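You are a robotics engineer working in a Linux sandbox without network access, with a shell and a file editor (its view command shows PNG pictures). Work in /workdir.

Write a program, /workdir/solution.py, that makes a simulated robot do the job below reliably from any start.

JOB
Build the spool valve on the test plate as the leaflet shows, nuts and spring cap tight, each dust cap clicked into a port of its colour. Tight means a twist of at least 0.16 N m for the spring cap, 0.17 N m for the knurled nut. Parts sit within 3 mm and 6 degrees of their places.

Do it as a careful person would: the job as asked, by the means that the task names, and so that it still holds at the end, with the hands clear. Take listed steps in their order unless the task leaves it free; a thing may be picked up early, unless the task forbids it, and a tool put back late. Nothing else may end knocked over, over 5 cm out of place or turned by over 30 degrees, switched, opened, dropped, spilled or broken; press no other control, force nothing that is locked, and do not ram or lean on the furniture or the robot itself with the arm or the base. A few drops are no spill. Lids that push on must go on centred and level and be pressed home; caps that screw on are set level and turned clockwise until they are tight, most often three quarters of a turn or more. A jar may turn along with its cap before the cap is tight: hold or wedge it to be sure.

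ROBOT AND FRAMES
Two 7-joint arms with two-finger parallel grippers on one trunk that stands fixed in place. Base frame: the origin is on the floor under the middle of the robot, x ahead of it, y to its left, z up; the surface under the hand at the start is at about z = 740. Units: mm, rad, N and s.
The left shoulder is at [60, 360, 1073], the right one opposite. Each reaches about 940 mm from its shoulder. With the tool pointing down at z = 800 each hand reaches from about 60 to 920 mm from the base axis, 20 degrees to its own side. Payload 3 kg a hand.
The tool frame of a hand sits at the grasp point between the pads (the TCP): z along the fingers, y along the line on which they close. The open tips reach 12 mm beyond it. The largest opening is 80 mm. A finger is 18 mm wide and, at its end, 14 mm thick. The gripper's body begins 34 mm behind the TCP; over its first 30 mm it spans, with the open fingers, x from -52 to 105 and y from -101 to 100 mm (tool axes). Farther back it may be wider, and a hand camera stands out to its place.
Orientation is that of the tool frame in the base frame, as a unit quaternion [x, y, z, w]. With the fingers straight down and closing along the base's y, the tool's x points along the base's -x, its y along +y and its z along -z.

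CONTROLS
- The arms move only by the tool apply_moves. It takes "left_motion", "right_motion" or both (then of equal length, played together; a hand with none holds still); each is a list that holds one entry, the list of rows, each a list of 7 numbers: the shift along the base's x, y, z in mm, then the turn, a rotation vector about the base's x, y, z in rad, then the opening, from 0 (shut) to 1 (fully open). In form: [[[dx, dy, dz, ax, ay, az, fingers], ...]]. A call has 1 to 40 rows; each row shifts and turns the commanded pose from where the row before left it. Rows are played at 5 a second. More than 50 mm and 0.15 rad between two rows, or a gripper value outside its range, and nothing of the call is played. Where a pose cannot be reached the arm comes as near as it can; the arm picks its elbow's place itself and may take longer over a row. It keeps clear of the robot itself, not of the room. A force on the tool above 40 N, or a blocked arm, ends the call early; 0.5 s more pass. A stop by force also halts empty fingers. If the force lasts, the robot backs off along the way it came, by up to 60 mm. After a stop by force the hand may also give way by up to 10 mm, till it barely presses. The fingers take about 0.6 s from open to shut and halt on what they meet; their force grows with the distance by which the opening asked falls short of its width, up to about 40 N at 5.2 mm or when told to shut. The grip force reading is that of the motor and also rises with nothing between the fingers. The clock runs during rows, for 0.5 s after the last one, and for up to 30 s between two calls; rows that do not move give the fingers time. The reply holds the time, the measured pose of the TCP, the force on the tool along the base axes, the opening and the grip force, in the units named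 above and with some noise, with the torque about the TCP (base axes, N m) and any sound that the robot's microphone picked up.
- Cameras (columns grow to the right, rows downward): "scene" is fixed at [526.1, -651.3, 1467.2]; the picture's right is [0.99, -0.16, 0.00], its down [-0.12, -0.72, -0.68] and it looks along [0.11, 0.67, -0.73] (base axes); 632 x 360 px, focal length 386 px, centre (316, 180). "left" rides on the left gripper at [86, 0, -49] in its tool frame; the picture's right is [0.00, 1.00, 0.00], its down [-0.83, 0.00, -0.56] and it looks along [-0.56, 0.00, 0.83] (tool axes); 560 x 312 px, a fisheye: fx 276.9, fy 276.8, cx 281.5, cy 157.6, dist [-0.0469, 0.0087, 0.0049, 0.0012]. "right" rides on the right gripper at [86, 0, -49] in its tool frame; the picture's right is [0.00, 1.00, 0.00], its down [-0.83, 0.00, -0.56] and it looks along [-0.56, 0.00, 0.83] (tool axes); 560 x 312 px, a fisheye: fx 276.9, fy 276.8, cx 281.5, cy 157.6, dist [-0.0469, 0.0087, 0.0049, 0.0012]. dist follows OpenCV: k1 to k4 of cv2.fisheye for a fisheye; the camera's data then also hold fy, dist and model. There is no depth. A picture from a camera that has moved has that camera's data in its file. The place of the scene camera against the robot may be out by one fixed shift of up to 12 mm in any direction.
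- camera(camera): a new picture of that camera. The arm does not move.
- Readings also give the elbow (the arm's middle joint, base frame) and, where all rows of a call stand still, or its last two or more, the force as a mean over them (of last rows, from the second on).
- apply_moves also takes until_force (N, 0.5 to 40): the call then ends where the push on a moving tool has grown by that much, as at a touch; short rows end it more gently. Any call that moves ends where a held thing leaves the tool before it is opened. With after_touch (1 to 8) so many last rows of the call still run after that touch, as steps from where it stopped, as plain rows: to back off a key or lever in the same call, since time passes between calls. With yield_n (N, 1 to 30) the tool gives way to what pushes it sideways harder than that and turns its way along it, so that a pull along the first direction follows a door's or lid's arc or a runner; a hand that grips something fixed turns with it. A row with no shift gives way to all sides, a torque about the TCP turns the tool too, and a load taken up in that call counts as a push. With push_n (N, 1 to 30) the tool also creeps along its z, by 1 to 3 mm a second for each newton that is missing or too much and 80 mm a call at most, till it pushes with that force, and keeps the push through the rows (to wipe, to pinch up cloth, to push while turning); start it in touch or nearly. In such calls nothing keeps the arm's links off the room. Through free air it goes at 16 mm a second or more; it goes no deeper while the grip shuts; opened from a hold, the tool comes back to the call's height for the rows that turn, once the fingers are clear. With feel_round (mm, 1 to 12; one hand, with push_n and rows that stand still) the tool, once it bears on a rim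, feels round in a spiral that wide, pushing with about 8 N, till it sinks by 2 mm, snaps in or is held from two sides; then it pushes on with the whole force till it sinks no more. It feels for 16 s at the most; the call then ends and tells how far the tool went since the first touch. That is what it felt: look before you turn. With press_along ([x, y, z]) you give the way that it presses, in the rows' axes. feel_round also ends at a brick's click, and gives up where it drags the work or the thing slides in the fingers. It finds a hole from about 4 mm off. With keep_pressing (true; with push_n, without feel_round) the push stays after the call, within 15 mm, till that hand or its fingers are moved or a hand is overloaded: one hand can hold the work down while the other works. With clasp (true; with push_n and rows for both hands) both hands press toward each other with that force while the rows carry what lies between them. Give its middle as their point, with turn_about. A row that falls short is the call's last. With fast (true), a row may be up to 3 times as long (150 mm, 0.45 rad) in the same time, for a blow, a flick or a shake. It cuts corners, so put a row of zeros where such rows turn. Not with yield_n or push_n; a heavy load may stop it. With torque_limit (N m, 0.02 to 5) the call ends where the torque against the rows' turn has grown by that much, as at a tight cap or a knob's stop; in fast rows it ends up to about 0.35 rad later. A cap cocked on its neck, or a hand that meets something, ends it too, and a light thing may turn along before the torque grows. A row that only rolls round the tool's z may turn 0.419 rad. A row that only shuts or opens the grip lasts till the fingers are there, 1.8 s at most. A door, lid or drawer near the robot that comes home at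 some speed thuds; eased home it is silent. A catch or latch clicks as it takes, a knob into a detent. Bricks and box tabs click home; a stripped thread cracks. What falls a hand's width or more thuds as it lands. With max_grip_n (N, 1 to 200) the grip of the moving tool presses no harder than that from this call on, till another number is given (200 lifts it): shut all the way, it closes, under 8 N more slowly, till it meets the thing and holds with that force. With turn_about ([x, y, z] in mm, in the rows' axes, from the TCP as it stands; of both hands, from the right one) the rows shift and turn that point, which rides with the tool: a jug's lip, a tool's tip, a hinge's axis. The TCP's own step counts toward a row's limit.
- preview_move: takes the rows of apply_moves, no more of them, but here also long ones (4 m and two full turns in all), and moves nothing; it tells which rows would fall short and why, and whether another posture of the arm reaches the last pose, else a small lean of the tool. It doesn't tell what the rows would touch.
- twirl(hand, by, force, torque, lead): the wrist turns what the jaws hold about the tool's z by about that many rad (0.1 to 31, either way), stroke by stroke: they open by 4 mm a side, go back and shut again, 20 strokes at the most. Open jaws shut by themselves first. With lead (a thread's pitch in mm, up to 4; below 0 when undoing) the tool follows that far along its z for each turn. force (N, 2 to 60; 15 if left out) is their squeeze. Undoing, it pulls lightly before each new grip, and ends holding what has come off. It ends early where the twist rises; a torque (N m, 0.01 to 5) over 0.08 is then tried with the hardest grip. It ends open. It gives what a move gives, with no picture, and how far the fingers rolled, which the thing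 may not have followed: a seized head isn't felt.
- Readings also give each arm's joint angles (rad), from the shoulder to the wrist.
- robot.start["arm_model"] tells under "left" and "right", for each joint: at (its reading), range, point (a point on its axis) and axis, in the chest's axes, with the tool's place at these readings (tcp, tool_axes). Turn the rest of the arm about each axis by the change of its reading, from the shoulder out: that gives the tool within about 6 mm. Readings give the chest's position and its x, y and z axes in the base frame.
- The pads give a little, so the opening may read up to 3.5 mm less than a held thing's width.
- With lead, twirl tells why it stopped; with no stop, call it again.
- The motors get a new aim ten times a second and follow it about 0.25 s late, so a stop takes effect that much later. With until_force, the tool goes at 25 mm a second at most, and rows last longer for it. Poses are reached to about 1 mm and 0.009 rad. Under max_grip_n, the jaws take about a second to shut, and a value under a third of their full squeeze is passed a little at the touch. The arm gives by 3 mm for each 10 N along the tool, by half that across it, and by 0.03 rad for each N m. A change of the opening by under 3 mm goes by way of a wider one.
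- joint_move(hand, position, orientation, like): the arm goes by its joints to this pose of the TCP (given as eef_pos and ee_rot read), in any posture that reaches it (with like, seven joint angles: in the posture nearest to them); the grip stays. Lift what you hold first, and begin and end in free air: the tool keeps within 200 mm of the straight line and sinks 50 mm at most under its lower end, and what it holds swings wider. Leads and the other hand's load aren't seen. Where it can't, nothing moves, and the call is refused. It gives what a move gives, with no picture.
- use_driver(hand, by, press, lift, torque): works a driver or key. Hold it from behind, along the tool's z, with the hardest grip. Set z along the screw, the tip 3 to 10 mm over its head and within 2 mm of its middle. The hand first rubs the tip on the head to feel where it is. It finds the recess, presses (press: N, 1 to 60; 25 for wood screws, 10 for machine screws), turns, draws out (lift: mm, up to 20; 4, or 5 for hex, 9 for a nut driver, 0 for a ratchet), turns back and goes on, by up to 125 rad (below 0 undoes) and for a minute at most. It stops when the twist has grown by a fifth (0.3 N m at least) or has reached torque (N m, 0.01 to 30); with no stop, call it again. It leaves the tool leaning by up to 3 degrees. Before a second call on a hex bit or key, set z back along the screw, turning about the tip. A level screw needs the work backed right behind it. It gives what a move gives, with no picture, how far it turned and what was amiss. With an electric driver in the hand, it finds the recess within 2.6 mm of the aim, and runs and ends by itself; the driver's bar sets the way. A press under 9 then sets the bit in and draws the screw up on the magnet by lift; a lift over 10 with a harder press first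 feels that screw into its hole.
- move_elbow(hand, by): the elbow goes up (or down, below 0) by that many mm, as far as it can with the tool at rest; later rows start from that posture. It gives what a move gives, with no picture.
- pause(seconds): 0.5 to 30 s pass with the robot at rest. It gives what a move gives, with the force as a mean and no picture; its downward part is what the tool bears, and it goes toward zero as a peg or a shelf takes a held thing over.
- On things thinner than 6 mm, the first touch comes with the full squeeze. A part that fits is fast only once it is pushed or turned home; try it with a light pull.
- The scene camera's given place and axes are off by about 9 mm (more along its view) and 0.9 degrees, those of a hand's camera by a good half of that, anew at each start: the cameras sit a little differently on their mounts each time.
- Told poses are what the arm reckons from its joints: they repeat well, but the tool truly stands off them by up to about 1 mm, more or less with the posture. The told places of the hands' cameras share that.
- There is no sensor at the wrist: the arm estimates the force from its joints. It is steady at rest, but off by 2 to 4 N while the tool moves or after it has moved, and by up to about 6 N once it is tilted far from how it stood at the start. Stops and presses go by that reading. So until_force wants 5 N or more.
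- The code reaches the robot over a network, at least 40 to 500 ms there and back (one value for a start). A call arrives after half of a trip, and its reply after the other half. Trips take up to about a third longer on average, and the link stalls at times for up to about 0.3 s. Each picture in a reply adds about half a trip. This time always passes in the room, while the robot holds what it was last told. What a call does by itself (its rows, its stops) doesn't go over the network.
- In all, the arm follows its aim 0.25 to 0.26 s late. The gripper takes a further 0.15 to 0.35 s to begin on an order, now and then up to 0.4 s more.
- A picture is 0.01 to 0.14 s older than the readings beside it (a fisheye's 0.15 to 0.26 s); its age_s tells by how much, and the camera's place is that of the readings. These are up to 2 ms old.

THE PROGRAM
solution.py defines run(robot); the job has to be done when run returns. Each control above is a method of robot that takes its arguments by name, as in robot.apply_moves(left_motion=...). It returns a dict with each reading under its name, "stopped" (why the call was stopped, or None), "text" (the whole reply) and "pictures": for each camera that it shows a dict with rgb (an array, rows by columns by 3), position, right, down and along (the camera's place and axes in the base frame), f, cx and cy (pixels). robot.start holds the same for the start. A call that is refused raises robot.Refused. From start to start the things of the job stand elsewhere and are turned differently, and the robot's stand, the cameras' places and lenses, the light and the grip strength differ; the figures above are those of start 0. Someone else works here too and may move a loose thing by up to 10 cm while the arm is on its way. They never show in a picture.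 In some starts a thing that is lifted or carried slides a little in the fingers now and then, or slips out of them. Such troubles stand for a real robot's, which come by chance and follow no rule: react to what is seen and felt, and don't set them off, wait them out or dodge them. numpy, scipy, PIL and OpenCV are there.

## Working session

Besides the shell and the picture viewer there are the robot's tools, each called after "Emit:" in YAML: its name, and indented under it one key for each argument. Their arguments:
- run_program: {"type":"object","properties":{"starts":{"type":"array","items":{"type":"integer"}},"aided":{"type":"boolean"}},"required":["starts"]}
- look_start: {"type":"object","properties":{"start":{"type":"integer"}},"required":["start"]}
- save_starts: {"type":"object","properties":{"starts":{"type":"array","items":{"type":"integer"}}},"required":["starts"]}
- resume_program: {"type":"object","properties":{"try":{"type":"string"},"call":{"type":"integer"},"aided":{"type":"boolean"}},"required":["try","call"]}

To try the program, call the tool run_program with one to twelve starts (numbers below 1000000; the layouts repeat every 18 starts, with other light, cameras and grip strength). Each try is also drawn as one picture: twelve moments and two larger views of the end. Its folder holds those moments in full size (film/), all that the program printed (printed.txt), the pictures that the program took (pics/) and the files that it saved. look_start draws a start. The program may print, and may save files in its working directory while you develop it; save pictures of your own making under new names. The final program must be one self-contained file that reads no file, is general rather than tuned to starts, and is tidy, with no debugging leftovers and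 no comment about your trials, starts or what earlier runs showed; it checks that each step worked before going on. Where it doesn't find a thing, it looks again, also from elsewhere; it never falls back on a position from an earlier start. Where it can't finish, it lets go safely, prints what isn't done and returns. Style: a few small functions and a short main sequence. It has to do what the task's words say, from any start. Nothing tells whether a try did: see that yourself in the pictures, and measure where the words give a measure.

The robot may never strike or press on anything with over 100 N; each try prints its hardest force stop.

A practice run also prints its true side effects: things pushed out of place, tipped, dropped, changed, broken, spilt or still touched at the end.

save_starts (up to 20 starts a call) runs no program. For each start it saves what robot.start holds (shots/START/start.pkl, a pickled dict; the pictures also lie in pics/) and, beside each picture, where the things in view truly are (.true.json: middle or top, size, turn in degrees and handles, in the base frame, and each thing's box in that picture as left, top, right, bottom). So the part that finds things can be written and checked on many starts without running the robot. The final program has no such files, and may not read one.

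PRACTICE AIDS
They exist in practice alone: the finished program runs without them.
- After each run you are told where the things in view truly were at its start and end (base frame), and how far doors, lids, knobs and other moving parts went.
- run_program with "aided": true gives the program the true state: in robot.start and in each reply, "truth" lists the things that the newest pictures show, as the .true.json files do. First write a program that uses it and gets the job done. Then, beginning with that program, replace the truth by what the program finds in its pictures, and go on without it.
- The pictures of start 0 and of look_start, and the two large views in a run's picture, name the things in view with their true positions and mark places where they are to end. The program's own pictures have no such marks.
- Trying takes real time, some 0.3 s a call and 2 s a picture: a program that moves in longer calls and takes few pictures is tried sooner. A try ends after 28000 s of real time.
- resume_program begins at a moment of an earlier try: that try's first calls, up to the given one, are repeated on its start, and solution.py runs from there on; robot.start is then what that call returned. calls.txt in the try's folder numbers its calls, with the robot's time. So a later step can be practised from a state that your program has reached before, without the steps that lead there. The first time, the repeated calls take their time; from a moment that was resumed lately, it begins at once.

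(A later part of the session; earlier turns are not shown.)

```bash
cd /workdir && ls . src dev && wc -l src/* && cat src/a_shapes.py src/b_vision.py
```

```text
.:
dev
pics
runs
shots
solution.py
src
start0

dev:
base.py
build.py
c1.py
c2.py
cal18.pkl
cam.py
data.py
devhead.py
e1.py
e2.py
e3.py
e4.py
e5.py
e6.py
e7.py
e8.py
e9.py
fit0.pkl
fit1.py
g1.py
g2.py
g3.py
g4.py
g5.py
ins.py
lay.py
lay1.png
lay2.png
lib1.py
lib2.py
mont.py
o1.py
o2.py
o3.py
o4.py
o5.py
off.py
offcal.pkl
p1.py
p2.py
p3.py
s1.py
sh.png
sh.py
show.py
t1.py
t2.py
tmp.py
x1.py
z.py

src:
a_shapes.py
b_vision.py
c_arm.py
d_cell.py
e_plan.py
f_handle.py
g_job.py
  166 src/a_shapes.py
  281 src/b_vision.py
  182 src/c_arm.py
  136 src/d_cell.py
  158 src/e_plan.py
  175 src/f_handle.py
   70 src/g_job.py
 1168 total
"""Build the spool valve on its test plate, with two arms and their hand cameras.

Lengths are in mm, yaw and pitch in degrees. The origin of a part is the middle of its foot; that of
the plate is the valve's axis on its top face, with the ports on the side of negative x.
"""
import functools
import itertools
from collections import namedtuple

import cv2
import numpy as np
from scipy.optimize import least_squares
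from scipy.spatial.transform import Rotation as Rot

TABLE = 740.0
AREA = np.array([[310, -530], [910, 490]])
UP = np.array([0.0, 0.0, 1.0])
RNG = np.random.default_rng(0)


class Trouble(Exception):
    """A step did not work."""


# ---------------------------------------------------------------- shapes

Solid = namedtuple('Solid', 'round mid half')
Kind = namedtuple('Kind', 'solids rings colour grip', defaults=(None,))


def cylinder(r, z0, z1, x=0, y=0):
    return Solid(True, np.array([x, y, (z0 + z1) / 2]), np.array([r, r, (z1 - z0) / 2]))


def box(x0, x1, y0, y1, z0, z1):
    low, high = np.sort([[x0, y0, z0], [x1, y1, z1]], axis=0)
    return Solid(False, (low + high) / 2, (high - low) / 2)


PORTS = [('red', 75), ('yellow', 25), ('yellow', -25), ('green', -75)]
PORT_X, STUD_Y = -70, 58
DUST_CAP = [cylinder(9.7, 9, 22), cylinder(5.7, 0, 9)]

# Rings are further round edges (x, y, z, r); grip is the height of the TCP over the foot.
KINDS = {
    'plate': Kind([box(-97.4, 37.4, -104.7, 104.7, -25, 0), box(-41, -19, -127, 127, -25, -19)]
                  + [cylinder(4, 0, 19, 0, y) for y in (STUD_Y, -STUD_Y)]
                  + [cylinder(5, -19, -16, -30, y) for y in (116, -116)],
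                  [(PORT_X, y, 0, 13.45) for _, y in PORTS], 'slate'),
    'leaflet': Kind([box(0, 150, -210, 210, 0, 328)], [], 'table'),
    'holder': Kind([box(-25, 25, -100, 100, 0, 20)], [], 'white'),
    'body': Kind([box(-22, 22, -22, 22, 8, 68), box(-22, 22, -72, 72, 0, 8), cylinder(17.7, 68, 77.5)],
                 [(0, STUD_Y, 8, 4.3), (0, -STUD_Y, 8, 4.3), (0, 0, 78, 14.5)], 'blue', 60),
    'nut': Kind([cylinder(12.2, 4, 16), cylinder(9, 0, 4)], [(0, 0, 16, 4.2)], 'brass', 17.5),
    'sleeve': Kind([cylinder(13.8, 0.5, 87.5)], [(0, 0, 88, 11.5)], 'bronze', 88),
    'spool': Kind([cylinder(11, 1, 99)], [(0, 0, 100, 5)], 'polished', 101),
    'seat': Kind([cylinder(14.4, 0, 11), cylinder(6.3, 11, 18.5)], [], 'black', 14.5),
    'spring': Kind([cylinder(9.9, 0.5, 25.7)], [(0, 0, 26, 7)], 'wire', 22),
    'cap': Kind([cylinder(21.5, 0, 68)], [], 'matt', 62),
    'red': Kind(DUST_CAP, [], 'red', 25),
    'yellow': Kind(DUST_CAP, [], 'yellow', 25),
    'green': Kind(DUST_CAP, [], 'green', 25),
}


def turned(yaw, pitch=0):
    return Rot.from_euler('ZY', np.stack(np.broadcast_arrays(yaw, pitch), -1), degrees=True)


def circle(n):
    a = np.arange(n) * 2 * np.pi / n
    return np.stack([np.cos(a), np.sin(a), 0 * a], -1)


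def skin(solid, gap):
    """Points all over the surface of a solid, about gap apart."""
    counts = np.ceil(2 * solid.half / gap).astype(int) + 1
    grid = np.stack(np.meshgrid(*[np.linspace(-1, 1, n) for n in counts]), -1).reshape(-1, 3)
    grid = grid[np.abs(grid).max(1) == 1]
    if solid.round:
        grid[:, :2] *= (np.abs(grid[:, :2]).max(1) / (np.hypot(*grid.T[:2]) + 1e-9))[:, None]
    return solid.mid + grid * solid.half


class Thing:
    """Solids at a place."""

    def __init__(self, kind, pos, rot=Rot.identity(), solids=None):
        self.kind, self.pos, self.rot = kind, np.array(pos, float), rot
        self.solids = solids or KINDS[kind].solids
        self.axes = rot.as_matrix()
        self.height = max(s.mid[2] + s.half[2] for s in self.solids)
        self.width = 2 * self.solids[0].half[0]
        self.middle = self.world(UP * self.height / 2)
        self.extent = max(np.linalg.norm(np.abs(s.mid - UP * self.height / 2) + s.half) for s in self.solids)
        self.upright = self.axes[2, 2] > 0.9
        self.yaw = np.degrees(np.arctan2(-self.axes[0, 1], self.axes[1, 1]))

    def world(self, points):
        return np.asarray(points, float) @ self.axes.T + self.pos

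    def local(self, points):
        return (points - self.pos) @ self.axes

    def skin(self, gap=8):
        return self.world(np.vstack([skin(s, gap) for s in self.solids]))

    def distance(self, points):
        """Distance of the points from the surface, below 0 inside."""
        points, least = self.local(points), np.inf
        for s in self.solids:
            x, y, z = np.moveaxis(np.abs(points - s.mid), -1, 0)
            side = [np.hypot(x, y) - s.half[0]] if s.round else [x - s.half[0], y - s.half[1]]
            d = np.array(side + [z - s.half[2]])
            least = np.minimum(least, np.sqrt((np.maximum(d, 0) ** 2).sum(0)) + np.minimum(d.max(0), 0))
        return least

    def outline(self, eye):
        """Points on the edges that are seen from the eye, and the edges' directions."""
        lines, rings = [], [(np.array(ring[:3]), ring[3]) for ring in KINDS[self.kind].rings]
        for s in self.solids:
            up, to_eye = UP * s.half[2], self.local(eye) - s.mid
            if s.round:
                rings += [(s.mid + up, s.half[0]), (s.mid - up, s.half[0])]
                aside = np.arccos(min(1, s.half[0] / np.hypot(*to_eye[:2])))
                for a in np.arctan2(to_eye[1], to_eye[0]) + np.array([aside, -aside]):
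                    lines.append((s.mid + s.half * [np.cos(a), np.sin(a), 0], up))
            else:
                for k, signs in itertools.product(range(3), itertools.product((1, -1), repeat=2)):
                    lines.append((s.mid + s.half * np.insert(signs, k, 0), s.half * np.eye(3)[k]))
        points, ways = [], []
        for mid, half in lines:
            n = int(np.clip(np.linalg.norm(half), 2, 24))
            points.append(mid + np.outer((2 * np.arange(n) + 1) / n - 1, half))
            ways.append(np.tile(half / np.linalg.norm(half), (n, 1)))
        for mid, r in rings:
            unit = circle(int(np.clip(3 * r, 16, 44)))
            points.append(mid + r * unit)
            ways.append(np.cross(UP, unit))
        points, ways = self.world(np.vstack(points)), np.vstack(ways) @ self.axes.T
        seen = ~hidden(points, eye, [self], -0.15)
        return points[seen], ways[seen]


def hidden(points, eye, things, margin=1.0):
    """Whether the line from each point to the eye runs through one of the things."""
    length = np.linalg.norm(eye - points, axis=1)
    ways = (eye - points) / length[:, None]
    blocked = np.zeros(len(points), bool)
    for thing in things:
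        along, todo = np.full(len(points), 0.7 + 2 * max(margin, 0)), np.flatnonzero(~blocked)
        for _ in range(30):
            d = thing.distance(points[todo] + ways[todo] * along[todo, None])
            blocked[todo[d < margin]] = True
            along[todo] += np.maximum(d, 1.5)
            todo = todo[(d >= margin) & (along[todo] < length[todo])]
            if not len(todo):
                break
    return blocked


def fingers(opening):
    """The solids of the two fingers, in the tool frame."""
    w = opening / 2
    return [box(-x, x, side * (w + y0), side * (w + y1), z0, z1) for side in (1, -1)
            for x, y0, y1, z0, z1 in ((9, 0, 14, -7, 12), (10, 2, 22, -20, -7), (11, 8, 28, -36, -20))]


# ---------------------------------------------------------------- vision

# Middle and spread of log brightness, log(red / green) and log(green / blue), against the table's.
COLOURS = {
    'slate': ([-0.55, -0.08, -0.17], [0.50, 0.05, 0.06]),
    'white': ([0.32, -0.04, -0.08], [0.28, 0.05, 0.05]), 'blue': ([-0.80, -0.42, -0.56], [0.90, 0.28, 0.28]),
    'brass': ([-0.25, 0.15, 0.30], [0.80, 0.08, 0.14]), 'bronze': ([-0.65, 0.21, 0.44], [0.70, 0.10, 0.15]),
    'black': ([-1.30, -0.06, -0.14], [0.55, 0.08, 0.10]), 'polished': ([-0.40, 0.02, 0.07], [0.45, 0.05, 0.05]),
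    'wire': ([-0.40, -0.03, -0.07], [0.90, 0.05, 0.05]), 'matt': ([0.05, -0.06, -0.13], [0.50, 0.05, 0.06]),
    'red': ([-0.55, 0.85, -0.06], [0.80, 0.38, 0.20]), 'yellow': ([-0.25, 0.16, 0.92], [0.80, 0.14, 0.38]),
    'green': ([-0.50, -0.68, 0.33], [0.80, 0.38, 0.25]), 'table': ([0.00, 0.00, 0.00], [0.80, 0.04, 0.05]),
}


class View:
    """A picture of a hand's fisheye camera."""

    def __init__(self, picture, arm, opening):
        self.picture, self.arm, self.cache = picture, arm, {}
        self.fingers = Thing('fingers', arm.pos, arm.rot, fingers(opening))
        log = np.log(cv2.GaussianBlur(picture['rgb'].astype(np.float32), (0, 0), 0.6) + 8)
        self.tones = np.dstack([log.mean(2), log[..., 0] - log[..., 1], log[..., 1] - log[..., 2]])
        self.size = np.array(log.shape[1::-1])
        self.lens = self.within(np.stack(np.meshgrid(*map(np.arange, self.size)), -1))
        self.mount(arm.mount)

    def mount(self, error):
        """Set the camera's place to the told one, corrected by a shift and a turn in its own axes."""
        u, _, v = np.linalg.svd(np.array([self.picture[k] for k in ('right', 'down', 'along')]).T)
        self.eye = self.picture['position'] + u @ v @ error[:3]
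        self.axes = u @ v @ Rot.from_rotvec(error[3:]).as_matrix()

    def project(self, points):
        p = self.picture
        x, y, z = np.moveaxis(((points - self.eye) @ self.axes).astype(points.dtype), -1, 0)
        r = np.sqrt(x * x + y * y) + 1e-6
        angle = np.arctan2(r, z)
        k, a2 = [float(k) for k in p['dist']], angle * angle
        scale = angle * (1 + a2 * (k[0] + a2 * (k[1] + a2 * (k[2] + a2 * k[3])))) / r
        return np.stack([float(p['f']) * scale * x + float(p['cx']), float(p['fy']) * scale * y + float(p['cy'])], -1)

    def within(self, pixels):
        return ((pixels > 3) & (pixels < self.size - 4)).all(-1) & (np.hypot(*(pixels - self.size / 2).T).T < 285)

    def likeness(self, colour):
        """How much each pixel is of that colour, from 0 to 1."""
        if colour == 'other':
            return 1 - self.likeness('table')
        if colour not in self.cache:
            middle, spread = np.float32(COLOURS[colour])
            alike = 1 / (1 + (((self.tones - self.arm.tone - middle) / spread) ** 2).sum(2) ** 3)
            if colour == 'wire':
                rough = cv2.GaussianBlur(np.hypot(*self.slopes(0.7))[..., 0], (0, 0), 2)
                alike *= np.minimum(1, rough / 0.08)
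            self.cache[colour] = alike
        return self.cache[colour]

    def slopes(self, blur):
        if blur not in self.cache:
            smooth = cv2.GaussianBlur(self.tones, (0, 0), blur)
            self.cache[blur] = [cv2.Sobel(smooth, -1, *way, ksize=1) * blur for way in ((1, 0), (0, 1))]
        return self.cache[blur]

    def free(self, things):
        """1 for the pixels that show neither the fingers nor any of the things, else 0."""
        mask = np.zeros(self.tones.shape[:2], np.uint8)
        for thing in [self.fingers, *things]:
            for s in thing.solids:
                cuts = int(s.half[1] // 30) + 1
                slab = skin(s._replace(half=s.half / [1, cuts, 1] + 1.5), max(6, s.half.max() / 6))
                for y in (2 * np.arange(cuts) + 1 - cuts) * s.half[1] / cuts:
                    pixels = self.project(np.maximum(thing.world(slab + [0, y, 0]), [-np.inf, -np.inf, TABLE]))
                    cv2.fillConvexPoly(mask, cv2.convexHull(np.round(pixels).astype(np.int32)), 1)
        return np.float32(self.lens & (cv2.dilate(mask, np.ones((5, 5))) == 0))


def sample(image, pixels):
    return cv2.remap(image, pixels.astype(np.float32), None, cv2.INTER_LINEAR)


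def probes(kind):
    """Groups of points in and round a thing, each with a colour and how much it speaks for the thing there."""
    thing, colour = Thing(kind, [0, 0, 0]), KINDS[kind].colour
    r, top, main = thing.width / 2, thing.height, thing.solids[0]
    axis = np.outer([0.2, 0.4, 0.6, 0.8], UP * top)
    inner = np.vstack([main.mid + circle(5) * r * 0.6, main.mid + UP * main.half * [[0.6], [-0.6]]])
    outer = np.vstack([circle(4) * (r + 7) + UP * top * 0.9, circle(5) * (r + 7) + UP * top * 0.3])
    if kind == 'plate':
        ports = [(circle(4) * 10.5 + [PORT_X, y, 0], name, 0.2) for name, y in PORTS]
        return ports + [(np.array([[x, y, 0] for x in (-90, -45, 25) for y in (-92, 0, 92)]), colour, 0.4)]
    if kind == 'leaflet':
        sheet = np.array([[0, y, z] for y in (-206, -195, -170, 170, 195, 206) for z in (4, 15, 45)])
        front = np.array([[-0.8 * d, y, -0.6 * d] for y in (-190, 0, 190) for d in (5, 15, 45)])
        end = np.array([[0, y, z] for y in (214, 225, 250) for z in (5, 20)])
        middle = np.array([[0, y, z] for y in (-120, -40, 40, 120) for z in (10, 40, 80)])
        return [(sheet, colour, -1.2), (middle, colour, -0.7), (front, colour, 0.7), (end, colour, 0.35), (end * [1, -1, 1], colour, 0.35)]
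    if kind in ('holder', 'body'):
        flat = thing.solids[kind == 'body']
        sides = np.array([[x, y, 1] for x in (-1, 1) for y in (-1, -0.75, 0, 0.75, 1)])
        ends = [flat.half * [0, y, 1] + [0, y * d, 0] for y in (-1, 1) for d in (4, 12, 25)]
        inner = np.vstack([axis[1:], flat.mid + sides * (flat.half - [6, 4, 0])])
        outer = flat.mid + np.vstack([sides * (flat.half + [8, -7, 0]), ends])
    elif kind == 'cap':
        inner = np.vstack([circle(5) * 14, [0, 0, 0]]) + UP * top
    elif kind == 'sleeve':
        inner = axis
    elif kind == 'spool':
        return [(axis, colour, 0.5), (outer, colour, -0.4), (UP[None] * 100, 'green', 0.6)]
    groups = [(inner, colour, 1), (outer, colour, -0.7)]
    if kind in ('cap', 'spring'):
        groups += [(circle(8) * (r + 25) + UP * top / 2, 'other', -0.7)]
    return groups


def colour_score(groups, places, axes, views, masks):
    """How well the colours of the pictures suit the groups of probes at each of these poses."""
    score = 0
    for points, colour, weight in groups:
        points = np.float32(points @ axes.transpose(0, 2, 1) + places[:, None])
        alike, seen = (0, 0.12) if weight > 0 else (0.01, 0.01)
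        for view, mask in zip(views, masks):
            pixels, trust = view.project(points), np.minimum(1, 300 / np.linalg.norm(places - view.eye, axis=1)) ** 2
            free = sample(mask, pixels)
            alike = alike + trust * (free * sample(view.likeness(colour), pixels)).mean(1)
            seen = seen + trust * free.mean(1)
        score = score + weight * alike / seen
    return score


def showing(thing, view, others):
    """How much the picture has the thing's colours where it should be in sight, from 0 to 1."""
    alike, total = 0, 0.01
    for points, colour, weight in probes(thing.kind):
        points = thing.world(points)
        points = points[view.within(view.project(points)) & ~hidden(points, view.eye, [view.fingers, *others])]
        if weight > 0 and len(points):
            alike, total = alike + weight * sample(view.likeness(colour), view.project(points)[None]).mean(), total + weight
    return alike / total


def edge_score(thing, views, others, blur):
    """A function that tells how well the pictures' edges suit the thing, after each of many small motions."""
    edges = []
    for view in views:
        points, ways = thing.outline(view.eye)
        pixels = view.project(points)
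        across = (view.project(points + 0.1 * ways) - pixels)[:, ::-1] * [1, -1]
        seen = view.within(pixels) & ~hidden(points, view.eye, [view.fingers, *others])
        if seen.sum() > 8:
            across = across[seen] / (np.linalg.norm(across[seen], axis=1, keepdims=True) + 1e-9)
            edges.append((view, points[seen] - thing.middle, np.float32(across)))

    def score(shifts, turns):
        found = []
        for view, points, across in edges:
            pixels = view.project(np.float32(points @ turns.transpose(0, 2, 1) + (thing.middle + shifts)[:, None]))
            dx, dy = (sample(image, pixels) for image in view.slopes(blur))
            slope = np.linalg.norm(dx * across[:, :1] + dy * across[:, 1:], axis=2)
            found.append(slope / (slope + 0.15))
        return np.hstack(found).mean(1) if found else np.zeros(len(shifts))
    return score


def motions(shift=(0, 0, 0), turn=(0, 0, 0), axes=np.eye(3)):
    """Rows of shift and turn along these axes: the motions that a fit may try, each by about that much."""
    rows = np.zeros((6, 6))
    rows[:3, :3], rows[3:, 3:] = (axes * shift).T, (axes * np.radians(turn)).T
    return rows[rows.any(1)]


def fit(thing, views, moves, others=(), stay=0.004):
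    """Move the thing till its edges lie on those of the pictures, at a cost for going far; gives it and the score."""
    others = [t for t in others if t.distance(thing.middle) < 300]
    count, spread, gone = len(moves), np.eye(len(moves)), 0
    sizes = np.linalg.norm(moves * np.repeat([1, max(thing.height, np.ptp(thing.skin(), axis=0).max()) / 2], 3), axis=1)
    for blur in (2, 1.2, 0.7):
        score, mean = edge_score(thing, views, others, blur), np.zeros(count)
        for step in range(5):
            tries = np.vstack([mean, RNG.multivariate_normal(mean, spread, (40 if step else 80) * count)])
            motion = tries @ moves
            scores = score(motion[:, :3], Rot.from_rotvec(motion[:, 3:]).as_matrix())
            best = tries[np.argsort(stay * ((gone + tries) ** 2).sum(1) - scores)[:6 * count]]
            spread = 0.5 * np.cov(best.T) + 0.5 * (best - mean).T @ (best - mean) / len(best)
            mean = best[:3 * count].mean(0)
        shift, turn = (mean @ moves)[:3], Rot.from_rotvec((mean @ moves)[3:])
        thing = Thing(thing.kind, thing.middle + shift + turn.apply(thing.pos - thing.middle), turn * thing.rot)
        gone, spread = gone + mean, 2 * spread + np.diag(np.minimum(1, 0.3 * blur / sizes) ** 2)
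    return thing, scores.max()


def rests(kind):
    """The ways a thing can rest on the table, as its pitch and the height of its origin."""
    thing = Thing(kind, [0, 0, 0])
    fixed = {'plate': [(0, 25)], 'holder': [(0, 0)], 'leaflet': [(36, 1)]}
    overturned = [] if kind in ('sleeve', 'spring', 'spool') else [(180, thing.height)]
    return fixed.get(kind, [(0, 0), (90, thing.width / 2)] + overturned)


def ground(places, known):
    """The height of what a thing would stand on at these places."""
    heights = np.full(len(places), TABLE)
    for thing in known:
        if thing.kind in ('plate', 'holder'):
            for s in thing.solids:
                over = (np.abs(thing.local(places) - s.mid)[:, :2] < s.half[:2] + (3 if s.round else 0)).all(1)
                heights = np.maximum(heights, over * thing.world(s.mid + s.half * UP)[2])
    return heights


def guesses(kind, rest, views, masks, known, area):
    """The few distinct poses in the area that suit the colours best, as (score, thing)."""
    (pitch, lift), groups = rest, probes(kind)
    middle = Thing(kind, [0, 0, 0]).middle
    large = kind in ('plate', 'leaflet', 'holder')

    def rate(spots):
        axes = turned(spots[:, 2], pitch).as_matrix()
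        places = np.c_[spots[:, :2], ground(spots, known) + lift] - axes @ middle * (pitch == 90)
        room = np.min([t.distance(places + axes @ middle) for t in known] + [np.full(len(spots), 99)], axis=0)
        return colour_score(groups, places, axes, views, masks) - (room < 5), places

    turn = 45 if kind == 'leaflet' else 360
    low, high = np.c_[area, [-turn, turn]]
    spots = RNG.uniform(low, high, (int(np.clip(np.prod((high - low)[:2]) / 40, 400, 15000)), 3))
    spots, found = spots[np.argsort(-rate(spots)[0])], []
    while len(found) < (6 if large else 3) and len(spots):
        best = spots[0]
        spots = spots[np.linalg.norm((spots - best)[:, :2], axis=1) > 30]
        for size in (30, 20, 12, 8, 5, 3, 1.5)[2 * (not large):]:
            steps = RNG.normal(0, size, (150, 3)) * [1, 1, 3 if pitch == 90 else 0.3 if large else 0.8]
            near = np.clip(np.vstack([best, best + steps]), low, high)
            scores, places = rate(near)
            best = near[scores.argmax()]
        found.append((scores.max(), Thing(kind, places[scores.argmax()], turned(best[2], pitch))))
    return sorted(found, key=lambda pair: -pair[0])


def nearest_views(thing, views, count=5):
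    views = [v for v in views if v.within(v.project(thing.middle))]
    return sorted(views, key=lambda v: np.linalg.norm(v.eye - thing.middle))[:count]


def around(point, radius):
    return point[:2] + np.array([[-radius], [radius]])


def find(kind, views, known, area):
    """The thing of this kind in the area that the known things do not account for, or None."""
    masks, best, best_score = [v.free(known) for v in views], None, 0
    for rest in rests(kind):
        options = guesses(kind, rest, views, masks, known, around(best.middle, 45) if best_score > 0.8 else area)
        if kind in ('plate', 'leaflet'):
            detail('   option', kind, rest[0], options[0][1].pos, round(options[0][1].yaw), round(options[0][0], 2), 0)  #dev
            return options[0][1] if options[0][0] > 0.45 else None
        for colour, guess in options:
            if colour > max(0.25, 0.7 * options[0][0]):
                turn = 5 if rest[0] == 90 else 2 * (not guess.solids[0].round)
                thing, edges = fit(guess, nearest_views(guess, views), motions([2, 2, 0], [0, 0, turn]), known, 0)
                score = colour + edges - 0.03 * (rest[0] > 45)
                detail('   option', kind, rest[0], thing.pos, round(thing.yaw), round(colour, 2), round(edges, 2))  #dev
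                if score > max(best_score, 0.55):
                    best, best_score = thing, score
    return best


def ring_pixel(view, centre):
    """Where the middle of the port's ring that lies near this point is in the picture, or None."""
    steps = np.arange(-70, 71) / 2
    grid = np.dstack([*np.meshgrid(steps, steps), np.zeros((141, 141))])
    tones = sample(view.tones, view.project(centre + grid)) - view.arm.tone - COLOURS['slate'][0]
    outside = np.float32(np.linalg.norm(grid[37:-37, 37:-37], axis=2) - 13.45)
    match = cv2.matchTemplate(np.float32(np.hypot(tones[..., 1], tones[..., 2])), np.clip(-outside, -1, 1),
                              cv2.TM_CCOEFF_NORMED, mask=np.float32(np.abs(outside) < 3))
    match = np.nan_to_num(match, posinf=0)
    weights = np.maximum(match - match.max() + 0.04, 0)
    centre = centre + np.tensordot(weights, grid[33:-33, 33:-33], 2) / weights.sum()
    if match.max() > 0.85 and view.within(view.project(centre + 16 * circle(8))).all():
        return view.project(centre)
    return None
```

```bash
cd /workdir && cat src/c_arm.py src/d_cell.py
```

```text
# ---------------------------------------------------------------- arms

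class Pose(namedtuple('Pose', 'pos yaw pitch')):
    """A pose of the TCP with the fingers closing level. At yaw 0 the camera is on the robot's side;
    a pitch above 0 lowers it."""

    @property
    def rot(self):
        return turned(self.yaw, 180 - self.pitch)

    def shifted(self, by):
        return self._replace(pos=self.pos + by)


def from_hand(hand, held):
    """Where a thing is that is given in the tool frame of a pose or an arm."""
    return Thing(held.kind, hand.pos + hand.rot.apply(held.pos), hand.rot * held.rot)


def in_hand(hand, thing):
    return Thing(thing.kind, hand.rot.inv().apply(thing.pos - hand.pos), hand.rot.inv() * thing.rot)


def profile(corners, half_width):
    """Points on a surface that runs through these corners (x, z) and is that wide to either side."""
    line = np.vstack([np.linspace(a, b, int(np.hypot(*np.subtract(a, b)) // 8) + 2) for a, b in zip(corners, corners[1:])])
    return np.array([[x, y, z] for x, z in line for y in np.linspace(-half_width, half_width, half_width // 4 + 2)])


PALM = profile([(-31, -100), (-18, -34), (18, -34), (31, -100)], 101)
SIDE_BOX = profile([(-53, -85), (-53, -44), (-29, -44)], 16)
CAMERA = profile([(30, -95), (72, -76), (75, -57), (93, -47), (111, -70)], 13)
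FLANGE = np.vstack([circle(32) * 45 - UP * z for z in (105, 125, 150)])
GRIPPER = np.vstack([PALM, SIDE_BOX, CAMERA, FLANGE])


@functools.cache
def hand_skin(opening):
    return np.vstack([GRIPPER] + [skin(s, 5) for s in fingers(opening)])


def wrap(angle, middle=0):
    return (angle - middle + 180) % 360 - 180 + middle


class Arm:
    """One arm, with its camera's calibration and the thing that it holds."""

    def __init__(self, cell, name, side):
        self.cell, self.name, self.side = cell, name, side
        self.shoulder = np.array([60, 360 * side, 1073])
        self.home = Pose(np.array([400, 430 * side, 1060]), 0, 0)
        self.mount, self.tone, self.plate = np.zeros(6), None, None
        self.opening, self.held = 80, None

    def read(self, name):
        return np.array(self.cell.reading[f'{self.name}_{name}'], float)

    @property
    def pos(self):
        return self.read('eef_pos')

    @property
    def rot(self):
        return Rot.from_quat(self.read('ee_rot'))

    @property
    def pose(self):
        x, y, z = self.rot.as_matrix().T
        return Pose(self.pos, np.degrees(np.arctan2(-y[0], y[1])), np.degrees(np.arctan2(-x[2], -z[2])))

    def roll(self, pose):
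        """How far the last joint stands from the middle of its range, which is 164 degrees either way."""
        x, y, _ = pose.pos - self.shoulder
        return wrap(pose.yaw - np.degrees(np.arctan2(y, x)) + 45 * self.side)

    def wrist(self, pose):
        along = pose.rot.apply(UP)
        flange = pose.pos - 207 * along
        back = np.cross(along, np.cross(self.shoulder - flange, along))
        return flange + 88 * back / np.linalg.norm(back)

    def spare_reach(self, pose):
        return 712 - np.linalg.norm(self.wrist(pose) - self.shoulder)

    def within_reach(self, pose):
        inward = (self.shoulder - pose.pos) * [1, 1, 0]
        return pose.shifted(inward / np.linalg.norm(inward) * 1.1 * max(0, 25 - self.spare_reach(pose)))

    def effort(self, pose):
        """What speaks against working in this pose; infinite where the arm cannot."""
        spare = min(self.spare_reach(pose), self.spare_reach(pose.shifted(UP * 90)))
        roll, across = abs(self.roll(pose)), np.linalg.norm((pose.pos - self.home.pos * [1, -1, 1])[:2])
        if spare < 8 or roll > 156 or across < 270:
            return np.inf
        return (roll / 110) ** 4 + (roll / 150) ** 2 + max(0, 1 - spare / 50) + max(0, -self.side * pose.pos[1]) / 200

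    def gaps(self, pose, opening, things, held=None):
        """How near the hand, the wrist and what the hand holds come to the table and to each of the things."""
        points = pose.pos + pose.rot.apply(np.vstack([hand_skin(opening)] + ([held.skin()] if held else [])))
        forearm = self.wrist(pose) + np.outer([0, 0.1, 0.2, 0.3], self.shoulder + 150 * UP - self.wrist(pose))
        gaps = [points[:, 2].min() - TABLE + 1]
        for thing in things:
            close = points[np.linalg.norm(points - thing.middle, axis=1) < thing.extent + 40]
            gaps.append(min(thing.distance(close).min(initial=40), thing.distance(forearm).min() - 70))
        return np.array(gaps)

    def between(self, start, goal, count):
        """Poses on the straight way, with the yaw turning the way that the last joint can."""
        turn = wrap(goal.yaw - start.yaw, self.roll(goal) - self.roll(start))
        return [Pose(start.pos + (goal.pos - start.pos) * t, start.yaw + turn * t, start.pitch + (goal.pitch - start.pitch) * t)
                for t in np.arange(1, count + 1) / count]

    def rows(self, goals, step=48, at_least=1, angle=8):
        """Rows that lead from the measured pose through the goals."""
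        rows, pose, rot = [], self.pose, self.rot
        for goal in goals:
            end = self.between(pose, goal, 1)[0]
            turn = np.hypot(end.yaw - pose.yaw, end.pitch - pose.pitch)
            count = int(np.ceil(max(np.linalg.norm(goal.pos - pose.pos) / step, turn / angle, at_least)))
            for after in self.between(pose, goal, count):
                rows.append([*(after.pos - pose.pos), *(after.rot * rot.inv()).as_rotvec(), self.opening / 80])
                pose, rot = after, after.rot
        return rows

    def play(self, rows, **options):
        """Play the rows; gives why they were stopped, or None."""
        for first in range(0, len(rows), 40):
            motion = {f'{self.name}_motion': [np.array(rows[first:first + 40], float).tolist()]}
            if self.cell.call('apply_moves', **motion, **options)['stopped']:
                break
        return self.cell.reading['stopped']

    def move(self, *goals, step=48):
        stopped = self.play(self.rows(goals, step))
        if stopped or np.linalg.norm(self.pos - goals[-1].pos) > 12:
            raise Trouble(f'the {self.name} arm did not get to {goals[-1].pos.round()}: {stopped}')

    def settle(self, goal):
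        for _ in range(4):
            if np.linalg.norm((self.pos - goal.pos) * [1, 1, 0.5]) > 0.35 or abs(wrap(self.pose.yaw - goal.yaw)) > 0.3:
                self.move(goal, step=15)

    def travel(self, goal):
        """Go up, across at the lowest height that clears everything, and down to the goal."""
        start, things = self.pose, self.cell.things
        for z in np.arange(min(start.pos[2], goal.pos[2]), 1150, 15):
            ends = [pose.shifted(UP * max(0, z - pose.pos[2])) for pose in (start, goal)]
            way = self.between(*ends, len(self.rows(ends[1:], 30)))
            if all(self.gaps(pose, round(self.opening), things, self.held).min() > 22 for pose in ends + way):
                return self.move(*ends, goal)
        raise Trouble(f'there is no free way for the {self.name} arm')

    def descend(self, depth, force, step=2.0):
        """Go straight down, at most that far; gives whether something was in the way."""
        count = max(1, int(np.ceil(depth / step)))
        return bool(self.play([[0, 0, -depth / count, 0, 0, 0, self.opening / 80]] * count, until_force=force))

    def rise(self, height):
        self.move(self.pose.shifted(UP * 12), step=6)
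        self.move(self.pose.shifted(UP * (height - 12)), step=30)

    def reaches(self, *goals):
        rows = np.array(self.rows(goals, step=300, angle=60)).tolist()
        return 'short' not in self.cell.robot.preview_move(**{f'{self.name}_motion': [rows]})['text']

    def grip(self, opening, force=200):
        self.opening = opening
        self.play([[0] * 6 + [opening / 80]], max_grip_n=force)

    def look(self):
        self.cell.call('pause', seconds=0.5)
        picture = self.cell.robot.camera(camera=self.name)
        self.cell.record(self, picture)  #dev
        return View(picture['pictures'][self.name], self, self.read('grip_width'))

    def aim(self, target, yaw, pitch, distance):
        """The pose in which the camera sees the target in the middle of its picture."""
        pose = Pose(target, yaw, pitch)
        return pose.shifted(-pose.rot.apply(np.array([86, 0, -49]) + np.array([-0.563, 0, 0.827]) * distance))


# ---------------------------------------------------------------- what stands where

PARTS = ['body', 'sleeve', 'red', 'green', 'yellow', 'yellow', 'cap', 'spool', 'nut', 'nut', 'seat', 'spring']


class Cell:
    """The robot and what is known of the things before it."""

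    def __init__(self, robot):
        self.robot, self.reading = robot, robot.start
        self.arms = [Arm(self, 'left', 1), Arm(self, 'right', -1)]
        self.fixed, self.loose = [], []
        self.missing = ['leaflet', 'holder'] + PARTS

    @property
    def things(self):
        return self.fixed + self.loose

    @property
    def plate(self):
        return self.fixed[0]

    def call(self, control, **arguments):
        self.reading = getattr(self.robot, control)(**arguments)
        self.logcall(control, arguments)  #dev
        return self.reading

    def lose(self, part):
        self.loose.remove(part)
        self.missing.append(part.kind)

    def move_both(self, *goals):
        count = max(len(arm.rows([goal])) for arm, goal in zip(self.arms, goals))
        self.call('apply_moves', **{f'{arm.name}_motion': [np.array(arm.rows([goal], at_least=count)).tolist()]
                                    for arm, goal in zip(self.arms, goals)})

    def use(self, arm):
        """Clear the other arm out of this arm's way."""
        for other in self.arms:
            if other is not arm and np.linalg.norm(other.pos - other.home.pos) > 30:
                other.travel(other.home)


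def overview(cell, shift=0):
    """Pictures of the whole table from high above it."""
    views = []
    for arm in cell.arms:
        arm.move(arm.pose.shifted(UP * max(0, 1010 - arm.pos[2])))
    stations = [((450, 340, 0, -10), (450, -110, 0, -10)), ((690, 340, -15, -8), (690, -110, 0, -8)),
                ((690, 110, 0, -8), (690, -370, 15, -8)), ((450, 110, 0, -10), (450, -370, 0, -10)),
                ((735, 330, -75, -5), (735, -360, 75, -5))]
    for pair in stations:
        cell.move_both(*[Pose(np.array([x - shift, y + shift * 0.5, 990]), yaw + shift * 0.3, pitch) for x, y, yaw, pitch in pair])
        views += [arm.look() for arm in cell.arms]
    cell.move_both(*[arm.home for arm in cell.arms])
    return views


def table_tone(views):
    grid = np.dstack(np.meshgrid(np.arange(380, 800, 10), np.arange(-450, 420, 10))).reshape(1, -1, 2)
    grid = np.insert(np.float32(grid), 2, TABLE, axis=2)
    return np.median(np.vstack([sample(v.tones, v.project(grid))[v.within(v.project(grid))] for v in views]), axis=0)


def calibrate(arm, plate, views):
    """Work out how the camera sits on the hand, and where this arm has the plate, from the ports' rings."""
    cell, rings = arm.cell, np.array([[PORT_X, y, 0] for _, y in PORTS])
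    cell.use(arm)
    for yaw, pitch, distance in ((0, -24, 200), (0, 12, 240), (50, 0, 220), (-45, 0, 220), (-95, -5, 220)):
        arm.travel(arm.within_reach(arm.aim(plate.world([-55, 0, 0]), plate.yaw + yaw * arm.side, pitch, distance)))
        views.append(arm.look())
    own = [v for v in views if v.arm is arm]

    def posed(x):
        arm.mount = x[:6] * np.repeat([1, 0.01], 3)
        arm.plate = Thing('plate', x[6:9], turned(x[9]))
        for view in own:
            view.mount(arm.mount)
        return arm.plate

    def errors(x):
        centres = posed(x).world(rings)
        misses = [(view.project(centres[k]) - pixel) * np.linalg.norm(centres[k] - view.eye) / 250 for view, k, pixel in seen]
        return np.concatenate(misses + [x[:6] * np.repeat([0.1, 0.5], 3)])

    x = np.r_[np.zeros(6), plate.pos, plate.yaw]
    for _ in range(2):
        seen = [(v, k, ring_pixel(v, centre)) for k, centre in enumerate(posed(x).world(rings)) for v in own]
        seen = [sighting for sighting in seen if sighting[2] is not None]
        if len(seen) < 10:
            raise Trouble(f'the {arm.name} camera does not see the ports')
        solved = least_squares(errors, x, loss='soft_l1', f_scale=0.4)
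        x = solved.x
        trace('calibrated', arm.name, len(seen), x, solved.fun[:-6].std())  #dev
    posed(x)


def locate_missing(cell, views):
    for kind in list(cell.missing):
        area = AREA + [[350, 0], [150, 0]] if kind == 'leaflet' else AREA
        thing = find(kind, views, cell.things, area)
        if thing:
            cell.missing.remove(kind)
            (cell.fixed if kind in ('leaflet', 'holder') else cell.loose).append(thing)
            cell.compare('found', thing)  #dev


def survey(cell):
    """Find the plate, calibrate both cameras on it, and find everything else."""
    views, plate = [], None
    for shift in (0, 60):
        views += overview(cell, shift)
        for arm in cell.arms:
            arm.tone = table_tone([v for v in views if v.arm is arm])
        plate = find('plate', views, [], AREA)
        if plate:
            break
    else:
        raise Trouble('the plate is not to be seen')
    cell.fixed.append(plate)
    for arm in cell.arms:
        calibrate(arm, plate, views)
    cell.fixed[0] = Thing('plate', np.mean([arm.plate.pos for arm in cell.arms], axis=0), cell.arms[0].plate.rot)
    locate_missing(cell, views)


def search(cell):
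    """Look over the table again, and then from elsewhere, for whatever is missing."""
    views = []
    for shift in (0, 60):
        if cell.missing:
            cell.use(None)
            views += overview(cell, shift)
            locate_missing(cell, views)
```

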